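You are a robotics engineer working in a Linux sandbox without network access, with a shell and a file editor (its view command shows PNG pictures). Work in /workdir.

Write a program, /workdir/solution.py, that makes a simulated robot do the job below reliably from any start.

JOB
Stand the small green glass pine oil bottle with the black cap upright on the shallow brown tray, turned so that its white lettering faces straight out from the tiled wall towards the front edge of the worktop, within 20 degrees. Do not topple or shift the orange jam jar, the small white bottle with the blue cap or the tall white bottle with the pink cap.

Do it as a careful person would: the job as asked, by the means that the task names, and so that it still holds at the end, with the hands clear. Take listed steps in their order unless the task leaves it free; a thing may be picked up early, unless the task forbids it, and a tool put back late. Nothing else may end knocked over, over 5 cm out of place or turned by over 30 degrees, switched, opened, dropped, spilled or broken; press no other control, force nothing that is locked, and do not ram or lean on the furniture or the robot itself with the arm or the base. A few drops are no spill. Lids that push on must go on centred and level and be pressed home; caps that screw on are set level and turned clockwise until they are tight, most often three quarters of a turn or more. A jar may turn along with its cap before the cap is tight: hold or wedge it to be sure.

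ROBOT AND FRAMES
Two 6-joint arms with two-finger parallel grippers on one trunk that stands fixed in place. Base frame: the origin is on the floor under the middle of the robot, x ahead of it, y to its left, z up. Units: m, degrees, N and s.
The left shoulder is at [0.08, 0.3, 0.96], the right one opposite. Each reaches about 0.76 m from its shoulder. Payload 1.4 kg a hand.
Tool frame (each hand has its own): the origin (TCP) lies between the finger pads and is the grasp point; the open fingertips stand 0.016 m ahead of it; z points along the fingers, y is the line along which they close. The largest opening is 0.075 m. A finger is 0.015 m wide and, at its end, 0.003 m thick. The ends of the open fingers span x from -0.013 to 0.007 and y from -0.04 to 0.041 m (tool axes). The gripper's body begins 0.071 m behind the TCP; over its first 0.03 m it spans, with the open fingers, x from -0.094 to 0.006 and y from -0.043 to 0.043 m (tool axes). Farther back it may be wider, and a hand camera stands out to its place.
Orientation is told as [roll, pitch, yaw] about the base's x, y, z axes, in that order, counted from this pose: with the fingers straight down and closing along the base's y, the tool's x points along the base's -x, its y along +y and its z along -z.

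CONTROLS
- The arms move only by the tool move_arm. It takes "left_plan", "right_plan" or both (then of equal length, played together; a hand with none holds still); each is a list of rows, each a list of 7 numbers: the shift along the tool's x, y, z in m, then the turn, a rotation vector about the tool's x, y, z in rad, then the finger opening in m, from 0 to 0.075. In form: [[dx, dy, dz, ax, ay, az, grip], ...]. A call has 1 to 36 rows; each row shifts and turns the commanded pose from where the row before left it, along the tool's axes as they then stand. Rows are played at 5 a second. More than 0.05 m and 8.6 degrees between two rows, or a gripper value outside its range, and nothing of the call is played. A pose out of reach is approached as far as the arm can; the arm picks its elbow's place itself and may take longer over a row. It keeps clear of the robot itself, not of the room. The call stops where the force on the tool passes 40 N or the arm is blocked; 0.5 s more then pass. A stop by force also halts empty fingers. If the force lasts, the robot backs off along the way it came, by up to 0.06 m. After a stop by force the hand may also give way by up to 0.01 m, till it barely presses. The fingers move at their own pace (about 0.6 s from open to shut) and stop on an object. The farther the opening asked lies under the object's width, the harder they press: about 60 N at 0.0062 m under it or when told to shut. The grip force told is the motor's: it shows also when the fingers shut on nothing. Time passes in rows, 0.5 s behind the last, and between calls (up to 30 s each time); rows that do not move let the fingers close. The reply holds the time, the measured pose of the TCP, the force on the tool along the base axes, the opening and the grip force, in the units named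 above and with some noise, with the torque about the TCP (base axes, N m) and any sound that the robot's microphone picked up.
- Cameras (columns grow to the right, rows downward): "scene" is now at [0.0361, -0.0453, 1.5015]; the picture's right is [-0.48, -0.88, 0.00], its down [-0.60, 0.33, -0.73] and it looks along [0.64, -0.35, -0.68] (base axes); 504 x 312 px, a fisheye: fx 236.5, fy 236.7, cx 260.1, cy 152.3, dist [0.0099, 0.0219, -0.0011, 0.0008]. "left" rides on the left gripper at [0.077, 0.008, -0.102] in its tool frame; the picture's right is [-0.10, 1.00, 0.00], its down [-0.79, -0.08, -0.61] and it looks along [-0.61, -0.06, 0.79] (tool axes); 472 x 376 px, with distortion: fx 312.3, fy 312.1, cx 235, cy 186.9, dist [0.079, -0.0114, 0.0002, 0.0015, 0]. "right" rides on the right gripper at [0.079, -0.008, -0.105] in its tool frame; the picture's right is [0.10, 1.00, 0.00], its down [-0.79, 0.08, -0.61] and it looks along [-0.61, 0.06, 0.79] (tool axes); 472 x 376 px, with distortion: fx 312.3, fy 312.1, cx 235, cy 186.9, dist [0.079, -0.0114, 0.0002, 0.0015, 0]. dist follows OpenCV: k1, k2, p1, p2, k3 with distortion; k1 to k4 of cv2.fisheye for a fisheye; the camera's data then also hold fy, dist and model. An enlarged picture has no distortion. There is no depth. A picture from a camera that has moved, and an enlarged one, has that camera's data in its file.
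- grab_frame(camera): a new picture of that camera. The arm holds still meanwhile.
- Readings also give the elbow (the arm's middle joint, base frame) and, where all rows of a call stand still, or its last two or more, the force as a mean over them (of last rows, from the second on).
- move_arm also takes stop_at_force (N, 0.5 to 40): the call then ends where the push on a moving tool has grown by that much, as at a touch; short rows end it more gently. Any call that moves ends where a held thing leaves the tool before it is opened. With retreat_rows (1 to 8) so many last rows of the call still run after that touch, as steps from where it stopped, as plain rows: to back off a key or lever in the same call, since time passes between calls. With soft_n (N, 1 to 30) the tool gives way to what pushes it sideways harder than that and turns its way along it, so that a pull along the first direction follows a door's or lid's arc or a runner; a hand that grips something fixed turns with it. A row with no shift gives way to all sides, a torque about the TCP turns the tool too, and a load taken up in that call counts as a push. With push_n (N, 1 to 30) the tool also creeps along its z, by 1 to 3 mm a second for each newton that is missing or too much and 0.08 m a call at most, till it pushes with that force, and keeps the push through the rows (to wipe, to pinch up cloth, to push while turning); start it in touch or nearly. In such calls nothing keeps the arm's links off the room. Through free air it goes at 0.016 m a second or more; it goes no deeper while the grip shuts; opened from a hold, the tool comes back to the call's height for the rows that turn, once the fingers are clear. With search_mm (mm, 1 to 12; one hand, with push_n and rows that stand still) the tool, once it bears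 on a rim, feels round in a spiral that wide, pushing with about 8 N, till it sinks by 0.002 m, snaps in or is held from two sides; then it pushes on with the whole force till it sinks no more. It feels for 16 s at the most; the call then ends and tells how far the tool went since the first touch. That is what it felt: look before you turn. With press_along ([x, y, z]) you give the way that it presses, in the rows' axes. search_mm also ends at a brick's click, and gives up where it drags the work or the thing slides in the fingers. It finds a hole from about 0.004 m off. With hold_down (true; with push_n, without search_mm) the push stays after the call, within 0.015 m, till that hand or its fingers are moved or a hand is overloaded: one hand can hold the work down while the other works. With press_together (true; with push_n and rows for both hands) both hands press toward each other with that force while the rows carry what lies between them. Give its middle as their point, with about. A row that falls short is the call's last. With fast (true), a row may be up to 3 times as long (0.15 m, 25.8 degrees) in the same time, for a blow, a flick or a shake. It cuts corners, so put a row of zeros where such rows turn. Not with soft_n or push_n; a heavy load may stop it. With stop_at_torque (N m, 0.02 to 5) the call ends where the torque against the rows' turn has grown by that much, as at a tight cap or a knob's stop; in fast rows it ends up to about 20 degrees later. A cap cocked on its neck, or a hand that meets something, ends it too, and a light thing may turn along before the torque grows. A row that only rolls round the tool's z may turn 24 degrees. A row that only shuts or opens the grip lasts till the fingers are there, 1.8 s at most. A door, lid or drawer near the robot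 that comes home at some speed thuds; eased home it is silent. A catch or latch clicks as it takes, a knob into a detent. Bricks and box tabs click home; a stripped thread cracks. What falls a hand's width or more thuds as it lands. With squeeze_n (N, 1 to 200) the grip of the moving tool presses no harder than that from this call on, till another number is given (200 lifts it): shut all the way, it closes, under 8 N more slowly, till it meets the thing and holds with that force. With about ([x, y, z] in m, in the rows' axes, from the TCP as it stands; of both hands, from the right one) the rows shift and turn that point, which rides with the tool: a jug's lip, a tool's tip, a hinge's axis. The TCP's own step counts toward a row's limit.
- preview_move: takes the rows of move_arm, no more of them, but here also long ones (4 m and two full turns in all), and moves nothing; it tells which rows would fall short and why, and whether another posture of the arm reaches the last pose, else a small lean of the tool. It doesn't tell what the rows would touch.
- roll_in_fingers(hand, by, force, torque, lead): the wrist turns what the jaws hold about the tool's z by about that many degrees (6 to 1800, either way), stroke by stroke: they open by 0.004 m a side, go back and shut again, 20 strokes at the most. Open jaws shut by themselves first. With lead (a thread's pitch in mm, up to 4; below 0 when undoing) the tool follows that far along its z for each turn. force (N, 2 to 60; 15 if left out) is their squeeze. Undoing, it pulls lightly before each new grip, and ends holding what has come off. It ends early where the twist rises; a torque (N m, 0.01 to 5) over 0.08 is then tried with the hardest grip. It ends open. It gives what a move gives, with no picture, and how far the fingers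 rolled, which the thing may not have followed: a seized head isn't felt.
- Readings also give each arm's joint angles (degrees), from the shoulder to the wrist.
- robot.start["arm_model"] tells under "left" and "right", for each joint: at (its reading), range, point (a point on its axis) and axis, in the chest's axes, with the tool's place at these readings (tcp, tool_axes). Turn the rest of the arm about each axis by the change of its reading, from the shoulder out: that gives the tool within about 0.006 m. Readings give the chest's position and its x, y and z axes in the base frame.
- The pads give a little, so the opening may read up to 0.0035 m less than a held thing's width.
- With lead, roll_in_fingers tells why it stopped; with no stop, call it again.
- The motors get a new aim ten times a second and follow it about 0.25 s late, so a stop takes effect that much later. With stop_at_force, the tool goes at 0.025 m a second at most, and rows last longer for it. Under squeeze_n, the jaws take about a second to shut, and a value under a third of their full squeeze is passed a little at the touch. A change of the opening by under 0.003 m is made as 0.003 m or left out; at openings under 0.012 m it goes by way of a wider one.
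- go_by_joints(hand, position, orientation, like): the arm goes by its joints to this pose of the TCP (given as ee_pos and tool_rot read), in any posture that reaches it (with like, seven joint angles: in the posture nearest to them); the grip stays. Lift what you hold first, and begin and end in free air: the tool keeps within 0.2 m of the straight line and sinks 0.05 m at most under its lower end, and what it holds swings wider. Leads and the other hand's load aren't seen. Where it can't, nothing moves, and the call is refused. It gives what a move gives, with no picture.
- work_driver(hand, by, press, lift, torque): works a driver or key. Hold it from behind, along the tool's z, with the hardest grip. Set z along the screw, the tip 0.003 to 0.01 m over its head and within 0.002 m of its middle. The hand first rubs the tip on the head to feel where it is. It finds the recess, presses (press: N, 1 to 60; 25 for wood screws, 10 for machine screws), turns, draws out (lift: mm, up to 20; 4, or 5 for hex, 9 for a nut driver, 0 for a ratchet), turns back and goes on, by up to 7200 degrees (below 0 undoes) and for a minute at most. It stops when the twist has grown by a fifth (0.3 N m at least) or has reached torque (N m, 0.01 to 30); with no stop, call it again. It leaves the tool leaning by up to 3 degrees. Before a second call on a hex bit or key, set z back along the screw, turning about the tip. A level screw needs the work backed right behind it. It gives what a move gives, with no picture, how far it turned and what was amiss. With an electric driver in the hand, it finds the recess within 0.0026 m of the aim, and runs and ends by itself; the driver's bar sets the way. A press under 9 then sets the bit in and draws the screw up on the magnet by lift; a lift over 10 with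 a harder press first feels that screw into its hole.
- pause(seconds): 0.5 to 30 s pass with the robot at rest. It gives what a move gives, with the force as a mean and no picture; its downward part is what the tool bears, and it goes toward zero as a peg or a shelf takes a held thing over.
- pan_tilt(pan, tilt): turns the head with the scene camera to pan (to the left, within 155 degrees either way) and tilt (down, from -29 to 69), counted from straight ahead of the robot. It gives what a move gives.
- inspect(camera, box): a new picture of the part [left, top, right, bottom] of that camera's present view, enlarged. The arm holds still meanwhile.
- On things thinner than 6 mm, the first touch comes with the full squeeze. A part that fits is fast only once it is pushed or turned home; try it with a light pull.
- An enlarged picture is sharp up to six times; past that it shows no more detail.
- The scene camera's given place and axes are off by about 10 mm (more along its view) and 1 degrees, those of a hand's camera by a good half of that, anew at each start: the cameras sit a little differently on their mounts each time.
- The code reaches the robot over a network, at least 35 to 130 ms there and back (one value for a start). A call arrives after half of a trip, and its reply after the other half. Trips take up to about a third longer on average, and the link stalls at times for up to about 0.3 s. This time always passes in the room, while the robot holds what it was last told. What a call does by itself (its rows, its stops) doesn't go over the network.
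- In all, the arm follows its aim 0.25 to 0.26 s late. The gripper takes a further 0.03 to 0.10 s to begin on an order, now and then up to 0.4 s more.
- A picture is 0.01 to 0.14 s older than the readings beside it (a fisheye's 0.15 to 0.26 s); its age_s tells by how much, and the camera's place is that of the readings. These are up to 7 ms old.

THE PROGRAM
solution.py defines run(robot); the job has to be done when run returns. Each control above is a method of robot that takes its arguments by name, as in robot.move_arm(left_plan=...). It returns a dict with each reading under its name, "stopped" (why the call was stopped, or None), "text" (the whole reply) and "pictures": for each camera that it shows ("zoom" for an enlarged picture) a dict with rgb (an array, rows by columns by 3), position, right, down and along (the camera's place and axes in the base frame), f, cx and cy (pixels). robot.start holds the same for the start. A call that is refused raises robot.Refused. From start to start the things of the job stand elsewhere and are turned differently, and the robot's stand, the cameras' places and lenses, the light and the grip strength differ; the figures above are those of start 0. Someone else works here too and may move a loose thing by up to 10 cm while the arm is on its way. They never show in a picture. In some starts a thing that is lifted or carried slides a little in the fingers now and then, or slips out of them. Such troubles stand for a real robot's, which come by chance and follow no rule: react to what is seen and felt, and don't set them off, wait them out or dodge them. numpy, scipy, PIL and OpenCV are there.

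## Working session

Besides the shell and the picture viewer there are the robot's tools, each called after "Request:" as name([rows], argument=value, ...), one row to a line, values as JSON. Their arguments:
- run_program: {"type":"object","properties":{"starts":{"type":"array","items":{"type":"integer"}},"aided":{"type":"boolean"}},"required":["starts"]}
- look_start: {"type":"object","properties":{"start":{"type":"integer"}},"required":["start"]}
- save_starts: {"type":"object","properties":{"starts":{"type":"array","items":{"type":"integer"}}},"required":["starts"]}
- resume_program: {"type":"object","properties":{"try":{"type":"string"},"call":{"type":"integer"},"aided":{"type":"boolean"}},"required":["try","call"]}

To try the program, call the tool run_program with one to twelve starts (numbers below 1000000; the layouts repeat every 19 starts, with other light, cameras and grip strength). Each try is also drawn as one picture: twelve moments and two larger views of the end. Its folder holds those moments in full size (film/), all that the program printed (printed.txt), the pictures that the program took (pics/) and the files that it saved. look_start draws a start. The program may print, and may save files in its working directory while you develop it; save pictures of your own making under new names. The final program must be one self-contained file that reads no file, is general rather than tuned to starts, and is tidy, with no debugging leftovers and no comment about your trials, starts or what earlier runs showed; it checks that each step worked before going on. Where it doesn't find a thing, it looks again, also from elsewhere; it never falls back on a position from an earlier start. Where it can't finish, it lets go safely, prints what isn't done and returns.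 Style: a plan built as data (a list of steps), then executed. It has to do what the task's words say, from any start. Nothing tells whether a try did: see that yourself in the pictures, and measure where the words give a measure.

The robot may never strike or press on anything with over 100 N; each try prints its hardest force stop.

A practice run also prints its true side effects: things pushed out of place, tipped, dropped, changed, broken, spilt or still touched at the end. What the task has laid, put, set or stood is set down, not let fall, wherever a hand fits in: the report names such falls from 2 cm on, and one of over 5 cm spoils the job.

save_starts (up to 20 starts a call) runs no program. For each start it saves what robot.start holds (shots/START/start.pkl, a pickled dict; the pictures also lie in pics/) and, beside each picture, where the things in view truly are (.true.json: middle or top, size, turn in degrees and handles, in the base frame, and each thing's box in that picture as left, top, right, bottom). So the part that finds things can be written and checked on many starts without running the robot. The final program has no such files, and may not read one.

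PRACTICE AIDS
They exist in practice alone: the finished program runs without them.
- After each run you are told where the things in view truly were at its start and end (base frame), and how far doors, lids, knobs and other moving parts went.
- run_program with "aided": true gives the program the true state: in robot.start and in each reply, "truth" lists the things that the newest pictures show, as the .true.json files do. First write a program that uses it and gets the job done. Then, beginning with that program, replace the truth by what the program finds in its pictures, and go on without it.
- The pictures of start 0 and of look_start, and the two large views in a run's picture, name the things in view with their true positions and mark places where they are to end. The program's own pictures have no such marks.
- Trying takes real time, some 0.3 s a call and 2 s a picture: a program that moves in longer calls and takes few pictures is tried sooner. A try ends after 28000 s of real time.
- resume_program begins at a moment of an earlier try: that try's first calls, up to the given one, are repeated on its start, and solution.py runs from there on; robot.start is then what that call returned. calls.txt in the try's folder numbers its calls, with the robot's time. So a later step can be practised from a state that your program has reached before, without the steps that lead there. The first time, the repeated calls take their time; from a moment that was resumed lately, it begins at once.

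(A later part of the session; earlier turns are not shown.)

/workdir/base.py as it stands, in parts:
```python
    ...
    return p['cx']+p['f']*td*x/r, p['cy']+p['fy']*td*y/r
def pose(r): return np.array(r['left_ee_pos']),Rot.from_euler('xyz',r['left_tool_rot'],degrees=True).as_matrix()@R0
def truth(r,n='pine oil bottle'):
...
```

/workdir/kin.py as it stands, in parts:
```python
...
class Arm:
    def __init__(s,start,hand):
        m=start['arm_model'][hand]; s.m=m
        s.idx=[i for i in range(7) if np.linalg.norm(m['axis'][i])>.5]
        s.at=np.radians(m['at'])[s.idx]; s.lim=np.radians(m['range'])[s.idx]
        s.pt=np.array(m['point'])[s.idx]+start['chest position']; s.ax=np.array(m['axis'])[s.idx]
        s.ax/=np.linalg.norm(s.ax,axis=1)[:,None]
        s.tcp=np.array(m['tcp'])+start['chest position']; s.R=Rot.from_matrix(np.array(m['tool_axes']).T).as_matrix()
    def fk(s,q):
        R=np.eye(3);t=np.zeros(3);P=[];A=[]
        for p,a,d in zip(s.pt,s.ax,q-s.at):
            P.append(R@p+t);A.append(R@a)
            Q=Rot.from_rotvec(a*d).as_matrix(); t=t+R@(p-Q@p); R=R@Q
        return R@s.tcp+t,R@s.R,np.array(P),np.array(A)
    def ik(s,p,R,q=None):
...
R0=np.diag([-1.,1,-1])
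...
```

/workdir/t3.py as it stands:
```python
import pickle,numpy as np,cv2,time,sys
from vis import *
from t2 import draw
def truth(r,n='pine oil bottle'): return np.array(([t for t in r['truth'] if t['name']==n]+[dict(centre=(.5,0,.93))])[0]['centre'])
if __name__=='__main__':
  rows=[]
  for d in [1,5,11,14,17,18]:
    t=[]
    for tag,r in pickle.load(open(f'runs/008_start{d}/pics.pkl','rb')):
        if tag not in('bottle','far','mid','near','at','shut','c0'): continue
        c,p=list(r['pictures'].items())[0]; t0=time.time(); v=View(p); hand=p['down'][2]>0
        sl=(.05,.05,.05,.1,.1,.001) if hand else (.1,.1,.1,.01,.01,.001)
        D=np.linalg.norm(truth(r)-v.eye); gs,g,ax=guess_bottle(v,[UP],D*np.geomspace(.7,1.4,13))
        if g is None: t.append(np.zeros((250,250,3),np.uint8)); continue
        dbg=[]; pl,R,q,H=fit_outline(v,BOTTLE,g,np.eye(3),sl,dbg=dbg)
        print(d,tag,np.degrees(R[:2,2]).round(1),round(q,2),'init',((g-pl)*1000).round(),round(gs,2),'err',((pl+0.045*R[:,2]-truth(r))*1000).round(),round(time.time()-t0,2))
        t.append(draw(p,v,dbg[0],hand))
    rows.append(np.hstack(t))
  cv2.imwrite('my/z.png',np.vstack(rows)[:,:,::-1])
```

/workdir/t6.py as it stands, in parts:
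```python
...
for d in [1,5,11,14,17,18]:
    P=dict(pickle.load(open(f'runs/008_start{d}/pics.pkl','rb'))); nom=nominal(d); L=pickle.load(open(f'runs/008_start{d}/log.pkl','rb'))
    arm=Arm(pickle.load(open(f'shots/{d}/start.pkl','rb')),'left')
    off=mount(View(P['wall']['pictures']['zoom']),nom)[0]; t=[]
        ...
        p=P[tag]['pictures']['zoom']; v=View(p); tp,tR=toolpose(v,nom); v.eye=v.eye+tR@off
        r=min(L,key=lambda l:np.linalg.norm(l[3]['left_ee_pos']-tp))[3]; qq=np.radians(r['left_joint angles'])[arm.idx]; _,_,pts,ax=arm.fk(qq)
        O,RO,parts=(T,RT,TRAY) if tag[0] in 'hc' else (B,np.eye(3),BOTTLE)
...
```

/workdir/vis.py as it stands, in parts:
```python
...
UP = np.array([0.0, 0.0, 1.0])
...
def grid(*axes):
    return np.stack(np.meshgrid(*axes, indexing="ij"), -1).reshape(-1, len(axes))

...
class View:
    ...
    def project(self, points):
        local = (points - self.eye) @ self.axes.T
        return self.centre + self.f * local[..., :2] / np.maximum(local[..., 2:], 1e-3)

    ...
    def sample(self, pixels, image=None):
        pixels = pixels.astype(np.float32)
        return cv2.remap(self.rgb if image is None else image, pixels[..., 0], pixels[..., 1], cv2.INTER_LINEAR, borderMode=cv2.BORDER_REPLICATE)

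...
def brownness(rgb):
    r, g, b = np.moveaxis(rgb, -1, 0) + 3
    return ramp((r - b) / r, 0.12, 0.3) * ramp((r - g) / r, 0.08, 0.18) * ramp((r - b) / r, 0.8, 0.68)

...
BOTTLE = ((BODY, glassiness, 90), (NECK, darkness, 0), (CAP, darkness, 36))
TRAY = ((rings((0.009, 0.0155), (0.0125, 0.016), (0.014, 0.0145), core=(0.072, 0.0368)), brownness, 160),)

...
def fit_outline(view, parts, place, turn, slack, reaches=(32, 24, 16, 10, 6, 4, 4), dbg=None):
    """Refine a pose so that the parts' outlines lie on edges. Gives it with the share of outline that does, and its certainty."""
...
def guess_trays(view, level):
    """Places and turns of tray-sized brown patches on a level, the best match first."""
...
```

View /workdir/my/z.png

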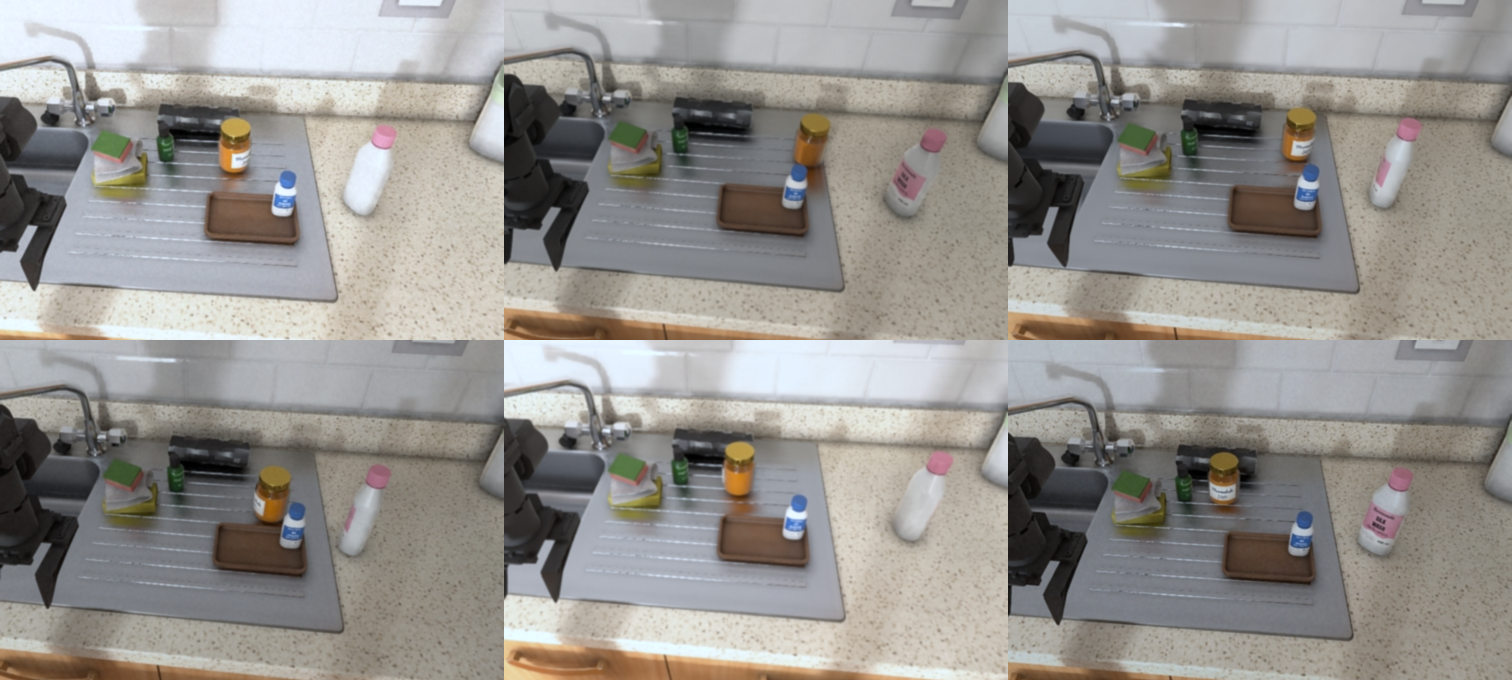

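```bash
cd /workdir && cat > t8.py <<'E'
import pickle,numpy as np,cv2
from vis import *
from t3 import truth
for name,dz in (('preserve jar',0.05),('preserve jar',0.022),('preserve jar',0.0),('ink remover bottle',0.043),('silk wash bottle',0.085),('scouring sponge',0.02),('sponge',None),('finds tray',0),('pine oil bottle',-0.01)):
  o=[]
  for d in (1,5,11,14,17,18):
    P=dict(pickle.load(open(f'runs/008_start{d}/pics.pkl','rb'))); r=P['all']; v=View(r['pictures']['zoom'])
    sc,g,R=guess_trays(v,0.914); sh=v.project(g)-v.project(np.array([.52,-.04,.914]))
    p=truth(r,name)+(dz*UP if dz is not None else [-0.03,-0.03,0])
    px=v.project(p)+sh; c=v.sample(px[None,None]+grid([-1,0,1],[-1,0,1])[None]).mean(1)
    h=cv2.cvtColor(c[None]/255,cv2.COLOR_RGB2HSV)[0,0]; o.append(f'{h[0]:.0f}/{h[1]:.2f}/{h[2]:.2f}')
  print(name,dz,*o)
P=dict(pickle.load(open(f'runs/008_start17/pics.pkl','rb'))); v=View(P['tray']['pictures']['zoom'])
px=np.c_[np.full(40,200.),np.arange(150,190)]
g=guess_trays(v,0.92); print(g[:2]); px=v.project(g[1]+[0.052,0.03,0.014])+np.c_[np.zeros(24),np.arange(-12,12)]
c=v.sample(px[None])[0]; print(np.c_[c.round(),brownness(c).round(2)][::2])
E
python t8.py
```

```text
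preserve jar 0.05 44/0.58/0.77 43/0.61/0.56 43/0.60/0.59 43/0.62/0.55 43/0.60/0.73 43/0.65/0.48
preserve jar 0.022 33/0.70/0.49 40/0.66/0.34 37/0.52/0.45 37/0.55/0.42 35/0.50/0.51 36/0.72/0.32
preserve jar 0.0 31/0.59/0.79 28/0.58/0.43 30/0.59/0.59 32/0.60/0.54 33/0.69/0.76 31/0.70/0.49
ink remover bottle 0.043 218/0.61/0.83 217/0.60/0.56 218/0.63/0.62 218/0.62/0.56 218/0.61/0.77 218/0.61/0.55
silk wash bottle 0.085 327/0.28/0.90 343/0.34/0.58 335/0.33/0.73 337/0.33/0.66 341/0.34/0.76 335/0.33/0.65
scouring sponge 0.02 100/0.39/0.50 100/0.45/0.36 99/0.43/0.38 98/0.45/0.33 99/0.42/0.48 98/0.44/0.33
sponge None 53/0.66/0.37 54/0.66/0.28 55/0.66/0.31 52/0.67/0.23 53/0.60/0.37 52/0.67/0.27
finds tray 0 23/0.37/0.45 24/0.39/0.35 24/0.39/0.35 24/0.42/0.31 23/0.37/0.44 23/0.40/0.32
pine oil bottle -0.01 121/0.35/0.36 120/0.36/0.28 120/0.33/0.32 119/0.45/0.24 120/0.37/0.35 121/0.33/0.30
(np.float32(0.6396046), array([ 0.51945479, -0.0408371 ,  0.92      ]))
[[141.  106.   82.    1. ]
 [143.  110.   89.    1. ]
 [134.  102.   81.    1. ]
 [129.   98.   76.    1. ]
 [126.   96.   76.    1. ]
 [136.  109.   92.    1. ]
 [141.  116.   99.    0.9]
 [130.  102.   82.    1. ]
 [119.   88.   66.    1. ]
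 [115.   84.   61.    1. ]
 [118.   87.   64.    1. ]
 [123.   92.   68.    1. ]]
```

```bash
cd /workdir && cat > t8.py <<'E'
import pickle,numpy as np,cv2
from vis import *
P=dict(pickle.load(open(f'runs/008_start17/pics.pkl','rb'))); v=View(P['tray']['pictures']['zoom'])
sc,g,R=guess_trays(View(P['all']['pictures']['zoom']),0.93)
for dx in (0,.005,.01,.015):
  for re in ((32, 24, 16, 10, 6, 4, 4),(16,10,6,4,4)):
    dbg=[];T,RT,q,H=fit_outline(v,TRAY,g+[dx,0,0],R,(.03,.03,.03,.01,.01,.1),reaches=re,dbg=dbg); pix,n,o,w=dbg[0]
    print(dx,T.round(4),round(q,2),'far',w[n[:,1]<-.9].mean().round(2),'near',w[n[:,1]>.9].mean().round(2),'sides',w[abs(n[:,0])>.9].mean().round(2))
E
python t8.py
```

```text
0 [ 0.5215 -0.0411  0.9211] 0.54 far 0.27 near 0.66 sides 0.82
0 [ 0.5216 -0.0411  0.921 ] 0.54 far 0.27 near 0.66 sides 0.82
0.005 [ 0.5284 -0.0411  0.9215] 0.55 far 0.26 near 0.58 sides 0.94
0.005 [ 0.5284 -0.0411  0.9215] 0.55 far 0.26 near 0.58 sides 0.95
0.01 [ 0.5284 -0.0411  0.9214] 0.55 far 0.26 near 0.58 sides 0.95
0.01 [ 0.5284 -0.0411  0.9214] 0.55 far 0.26 near 0.58 sides 0.95
0.015 [ 0.5285 -0.0411  0.9214] 0.55 far 0.26 near 0.58 sides 0.95
0.015 [ 0.5327 -0.0411  0.9224] 0.51 far 0.56 near 0.18 sides 0.94
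```

```bash
cd /workdir && sed -i 's/rings((0.009, 0.0155), (0.0125, 0.016), (0.014, 0.0145), core/rings((0.0005, 0.012), (0.009, 0.016), (0.013, 0.016), (0.014, 0.015), core/' vis.py && python t8.py; python t6.py | grep -v "^   c[123]" | cut -c1-110 | grep -v "dq\|mid\|near\|far"
```

```text
0 [ 0.5311 -0.041   0.9226] 0.64 far 0.5 near 0.57 sides 0.93
0 [ 0.5311 -0.041   0.9226] 0.64 far 0.5 near 0.57 sides 0.93
0.005 [ 0.5311 -0.041   0.9226] 0.64 far 0.5 near 0.57 sides 0.93
0.005 [ 0.5311 -0.041   0.9226] 0.64 far 0.5 near 0.57 sides 0.93
0.01 [ 0.5311 -0.041   0.9226] 0.64 far 0.5 near 0.57 sides 0.93
0.01 [ 0.5311 -0.041   0.9226] 0.64 far 0.5 near 0.57 sides 0.93
0.015 [ 0.5312 -0.041   0.9226] 0.64 far 0.5 near 0.57 sides 0.93
0.015 [ 0.5311 -0.041   0.9226] 0.64 far 0.5 near 0.57 sides 0.94
1 scene tray [ 0.499  -0.0297  0.9132] [-0.1 -0.1 91.1] 0.73
   bottle [0.6634 0.1649 0.9031] [0.6532 0.1623 0.9132] rel [0.1541 0.192  0.    ]
   high 0.68 z [-13.  18.  -8.] [ 1.7 -0.8  2.2] innov [ 4. -2.  1.] [-1.  -0.6  0.3]
5 scene tray [ 0.5217 -0.0406  0.9066] [-0.4 -0.3 89.5] 0.73
   bottle [0.691  0.1499 0.9002] [0.6843 0.1485 0.9066] rel [0.1626 0.189  0.    ]
   high 0.58 z [-18.   7. -23.] [ 0.8  3.7 -3.9] innov [-13.   3.   2.] [-1.8  0.7 -1.8]
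11 scene tray [ 0.5169 -0.0549  0.9136] [ 0.1  0.  89.7] 0.75
   bottle [0.682  0.1346 0.9064] [0.6743 0.1331 0.9136] rel [0.1574 0.188  0.    ]
   high 0.44 z [ 28. -30.  44.] [-6.8 -4.6  2.5] innov [25.  2.  1.] [-2.1  1.1  1.3]
14 scene tray [ 0.5157 -0.0411  0.9206] [-0.1 -0.3 89.2] 0.72
   bottle [0.682  0.1478 0.9165] [0.6776 0.1468 0.9206] rel [0.1619 0.1879 0.    ]
   high 0.65 z [-10.  13. -16.] [1.9 3.8 0.9] innov [-7.  3.  0.] [-0.4  1.2  0. ]
17 scene tray [ 0.5311 -0.041   0.9226] [-1.1 -0.  89.7] 0.64
   bottle [0.6985 0.1484 0.9196] [0.6951 0.1476 0.9226] rel [0.1639 0.1886 0.    ]
   high 0.65 z [10.  2.  9.] [-2.4  2.1  1.2] innov [-9.  0.  7.] [-1.9  1.5 -0.3]
18 scene tray [ 0.5103 -0.044   0.903 ] [-0.1  0.1 90.4] 0.75
   bottle [0.6743 0.1475 0.8954] [0.6664 0.1457 0.903 ] rel [0.1562 0.1897 0.    ]
   high 0.64 z [-16.   1. -21.] [ 1.   1.2 -0.7] innov [ 4. -1. -2.] [-0.9 -1.   0.5]
```

```bash
cd /workdir && python - <<'E'
import pickle,numpy as np
from kin import *
L=pickle.load(open('runs/008_start11/log.pkl','rb'))
for k in (6,7,9): print(L[k][3]['text'][:330].replace('\n',' | '),L[k][3]['left_joint angles'],'\n')
print(list(L[6][3]))
st=pickle.load(open('shots/11/start.pkl','rb')); print(st['arm_model']['left']['range'],st['arm_model']['right']['range'], list(st))
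print(st['arm_model']['left']['axis'],st['arm_model']['left']['point'])
for d in (5,18):
  a=Arm(pickle.load(open(f'shots/{d}/start.pkl','rb')),'left'); prev=None
  for tag,p,R,r in pickle.load(open(f'runs/008_start{d}/log.pkl','rb'))[3:22]:
    q=np.radians(r['left_joint angles'])[a.idx]; pp,RR,_,_=a.fk(q); m=np.array(r['left_ee_pos']); M=Rot.from_euler('xyz',r['left_tool_rot'],degrees=True).as_matrix()@R0
    qc,e=a.ik(pp+p-m,R@M.T@RR,q)
    print(d,np.degrees(q).round(),'lag',np.degrees(qc-q).round(1),'moved',np.degrees(q-prev).round().astype(int) if prev is not None else '','fk',((pp-m)*1000).round()); prev=q
E
```

```text
clock: 24.9 | left_ee_pos: [0.7182, 0.1506, 0.9054] | left_tool_rot: [1.4, -52.5, 4.1] | left_force: [5.2, -1.9, -3.0] | left_torque: [0.03, 0.08, 0.05] | left_width: 0.0749 | left_gripper_force: 0.0 | left_joint angles: [16.2, 73.4, 0.0, 18.2, 38.0, 107.3, 12.8] | left_elbow: [0.3221, 0.224, 1.035] | left hand out of reach, approached as far as  [16.2, 73.4, 0.0, 18.2, 38.0, 107.3, 12.8] 

clock: 26.4 | left_ee_pos: [0.7322, 0.1468, 0.9693] | left_tool_rot: [-4.8, -60.5, 9.2] | left_force: [-2.3, 0.8, 2.8] | left_torque: [-0.09, -0.08, 0.02] | left_width: 0.0749 | left_gripper_force: 0.0 | left_joint angles: [16.1, 70.0, 0.0, 15.9, 35.0, 107.2, 12.7] | left_elbow: [0.3181, 0.225, 1.05] | left hand out of reach, approached as far as [16.1, 70.0, 0.0, 15.9, 35.0, 107.2, 12.7] 

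clock: 28.6 | left_ee_pos: [0.7295, 0.1488, 0.9327] | left_tool_rot: [-1.5, -57.0, 6.4] | left_force: [0.0, -1.0, -2.1] | left_torque: [0.06, 0.08, 0.04] | left_width: 0.0749 | left_gripper_force: 0.0 | left_joint angles: [16.1, 73.6, 0.0, 14.5, 36.6, 107.2, 12.6] | left_elbow: [0.3228, 0.2241, 1.0338] | left hand out of reach, approached as far  [16.1, 73.6, 0.0, 14.5, 36.6, 107.2, 12.6] 

['stopped', 'text', 'clock', 'left_ee_pos', 'left_tool_rot', 'left_force', 'left_torque', 'left_width', 'left_gripper_force', 'left_joint angles', 'left_elbow', 'left hand out of reach, approached as far as the arm can', 'right_ee_pos', 'right_tool_rot', 'right_force', 'right_torque', 'right_width', 'right_gripper_force', 'right_joint angles', 'right_elbow', "left joints allow a turn about the tool's z of", 'chest position', 'chest axes', 'head pan, tilt', 'truth', 'pictures']
[[-148.0, 173.0], [-88.0, 118.0], [0.0, 0.0], [2.0, 175.0], [-88.0, 88.0], [2.0, 178.0], [-118.0, 118.0]] [[-148.0, 173.0], [-88.0, 118.0], [0.0, 0.0], [2.0, 175.0], [-88.0, 88.0], [2.0, 178.0], [-118.0, 118.0]] ['stopped', 'text', 'clock', 'left_ee_pos', 'left_tool_rot', 'left_force', 'left_torque', 'left_width', 'left_gripper_force', 'left_joint angles', 'left_elbow', 'right_ee_pos', 'right_tool_rot', 'right_force', 'right_torque', 'right_width', 'right_gripper_force', 'right_joint angles', 'right_elbow', 'chest position', 'chest axes', 'head pan, tilt', 'pictures', 'arm_model']
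[[0.0, 0.0, -1.0], [-0.0051, 1.0, 0.0], [0.0, 0.0, 0.0], [-0.0051, 1.0, 0.0], [-0.0051, 1.0, 0.0], [0.9999, 0.0051, 0.0093], [-0.0093, -0.0034, 1.0]] [[0.06, 0.3, -0.0409], [0.08, 0.3001, 0.0], [0.08, 0.3001, 0.0], [0.1021, 0.3002, 0.2631], [0.3483, 0.3015, 0.3181], [0.3885, 0.3017, 0.2444], [0.3493, 0.3016, 0.2088]]
5 [ 30.   6. 106.  17. 118.  21.] lag [ 0.   0.6  0.3 -0.5  0.1  0.4] moved  fk [-0.  0.  0.]
5 [ 22.  24.  87.  17. 112.  17.] lag [-0.3  0.9 -0.9  0.6 -0.5 -0.4] moved [ -7  18 -20   0  -5  -5] fk [-0.  0. -0.]
5 [ 19.  38.  69.  19. 110.  15.] lag [-0.2  0.6 -0.1  0.2 -0.5 -0.4] moved [ -3  14 -17   2  -3  -2] fk [0. 1. 0.]
5 [ 17.  54.  44.  28. 108.  13.] lag [-0.2  1.  -0.9  0.8 -0.4 -0.4] moved [ -2  15 -25   9  -2  -1] fk [0. 0. 0.]
5 [ 17.  55.  43.  29. 107.  13.] lag [-0.2  0.9 -0.2  0.5 -0.2 -0.4] moved [ 0  1 -1  1 -1  0] fk [-0.  0. -0.]
5 [ 16.  55.  42.  30. 107.  13.] lag [-0.1  0.2  0.6 -0.4  0.  -0.2] moved [ 0  1 -1  1  0  0] fk [-0.  0.  0.]
5 [ 16.  55.  42.  30. 107.  13.] lag [-0.1  0.3  0.5 -0.2 -0.  -0.2] moved [0 0 0 0 0 0] fk [-0.  0.  0.]
5 [ 17.  55.  38.  36. 107.  13.] lag [ 0.1 -0.4 -0.9 -0.3  0.4  0.2] moved [ 0  0 -5  6  0  0] fk [-0. -0.  1.]
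5 [19. 31. 78. 18. 88. -2.] lag [ 0.2 -1.8  0.7 -1.7 -0.6 -0.3] moved [  2 -24  41 -18 -19 -14] fk [-0. -0.  0.]
5 [19. 30. 81. 15. 87. -2.] lag [ 0.2 -1.6  0.4 -1.9 -0.4 -0.2] moved [ 0 -1  2 -3 -1  0] fk [ 0. -0.  0.]
5 [ 20.  25.  87.  17.  74. -11.] lag [ 0.2 -1.4  0.2 -0.6 -0.5 -0.4] moved [  1  -5   6   2 -13  -9] fk [-1. -0.  0.]
5 [ 20.  24.  88.  15.  74. -12.] lag [ 0.3 -1.4  0.2 -1.4 -0.6 -0.4] moved [ 0 -1  2 -2  0  0] fk [-0. -0.  0.]
5 [ 20.  24.  88.  15.  74. -12.] lag [ 0.1 -1.4  0.3 -1.7 -0.7 -0.3] moved [ 0  0  0 -1  0  0] fk [-0.  0. -0.]
5 [ 24.  24.  87.  17.  73. -12.] lag [ 0.1  0.  -0.7 -0.3 -0.5 -0.1] moved [ 3  0 -2  2 -1 -1] fk [-0.  0.  0.]
5 [ 24.  25.  87.  15.  73. -12.] lag [ 0.1 -0.1 -0.  -0.9 -0.7 -0.2] moved [ 0  0  0 -1  0  0] fk [-0.  1. -0.]
5 [30. 25. 86. 16. 78. -9.] lag [ 0.2  0.2 -1.1 -0.2  0.3  0.3] moved [ 7  0 -1  0  5  4] fk [0. 0. 0.]
5 [31. 26. 85. 16. 78. -8.] lag [ 0.2 -0.1 -0.3 -1.7  0.3  0.3] moved [ 0  1 -1  0  1  0] fk [-0.  0.  0.]
5 [ 37.   1.  92.  32. 122.  19.] lag [ 0.3 -0.7 -1.5  0.5  0.7  0.6] moved [  6 -24   7  16  43  27] fk [-0. -0. -0.]
18 [ 30.   6. 106.  17. 117.  21.] lag [ 0.2  0.7  0.3 -0.5  0.6  0.4] moved  fk [ 0. -0. -0.]
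18 [ 22.  30.  80.  18. 112.  17.] lag [-0.2  0.6 -0.3  0.4 -0.  -0.2] moved [ -7  23 -27   1  -5  -5] fk [-0.  0. -0.]
18 [ 19.  44.  61.  22. 110.  15.] lag [-0.3  0.7 -0.4  0.5 -0.3 -0.2] moved [ -3  14 -19   4  -2  -2] fk [-0.  0.  0.]
18 [ 17.  63.  27.  36. 108.  13.] lag [-0.3  1.2 -0.4  0.7 -0.3 -0.2] moved [ -2  19 -34  14  -2  -1] fk [-0.  1.  1.]
18 [ 17.  65.  24.  37. 108.  13.] lag [-0.1  1.   0.2  0.6 -0.2 -0.2] moved [ 0  2 -3  2  0  0] fk [ 0.  0. -0.]
18 [ 17.  67.  24.  38. 108.  13.] lag [-0.1 -0.5  0.2  0.3 -0.   0. ] moved [0 1 0 0 0 0] fk [0. 0. 0.]
18 [ 17.  66.  24.  38. 108.  13.] lag [-0.1 -0.4  0.2 -0.1  0.   0. ] moved [0 0 0 0 0 0] fk [ 0. -0. -1.]
18 [ 17.  69.  15.  46. 108.  13.] lag [ 0.1 -1.7 -1.  -0.5  0.3  0.2] moved [  0   2 -10   8   0   0] fk [ 0. -0.  0.]
18 [18. 32. 84. 12. 87. -2.] lag [ 0.5 -1.9 -1.7  0.5  0.  -0. ] moved [  1 -37  70 -34 -20 -15] fk [ 0.  0. -0.]
18 [19. 30. 84. 11. 87. -2.] lag [ 0.3 -1.8 -2.4  0.8  0.1 -0.1] moved [ 1 -1  0 -1  0  0] fk [0. 0. 0.]
18 [19. 30. 84. 11. 87. -2.] lag [ 0.2 -1.9 -2.4  0.8  0.2 -0.1] moved [0 0 0 0 0 0] fk [-0. -0. -0.]
18 [ 20.  26.  92.  10.  74. -12.] lag [ 0.5 -1.7 -2.   1.5 -0.1 -0.1] moved [  1  -4   8   0 -14 -10] fk [-0. -0.  0.]
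18 [ 20.  25.  92.  11.  74. -12.] lag [ 0.5 -1.8 -2.3  0.9 -0.1  0.1] moved [ 0 -1  0  0  0  0] fk [-0. -0. -1.]
18 [ 20.  25.  92.  10.  74. -12.] lag [ 0.4 -1.8 -2.1  0.6  0.1  0.3] moved [ 0  0  0 -1  0  0] fk [-0.  0. -0.]
18 [ 23.  25.  92.  11.  73. -12.] lag [ 0.5  0.  -2.   1.6 -0.1 -0. ] moved [ 3  0  0  0 -1  0] fk [ 0. -0. -0.]
18 [ 24.  26.  92.  11.  73. -13.] lag [ 0.4 -0.1 -2.8  1.6 -0.2 -0. ] moved [1 1 0 0 0 0] fk [0. 0. 0.]
18 [ 24.  26.  91.  11.  73. -13.] lag [ 0.3 -0.3 -2.8  1.1 -0.2 -0.1] moved [ 0  0 -1  0  0  0] fk [ 0.  0. -0.]
18 [30. 26. 91. 11. 78. -9.] lag [ 0.4  0.  -2.3  0.8  0.3  0.3] moved [6 0 0 0 5 4] fk [0. 0. 0.]
18 [31. 27. 90. 10. 78. -8.] lag [ 0.4 -0.2 -2.7  0.4  0.5  0.4] moved [ 0  1 -1  0  0  0] fk [0. 0. 0.]
```

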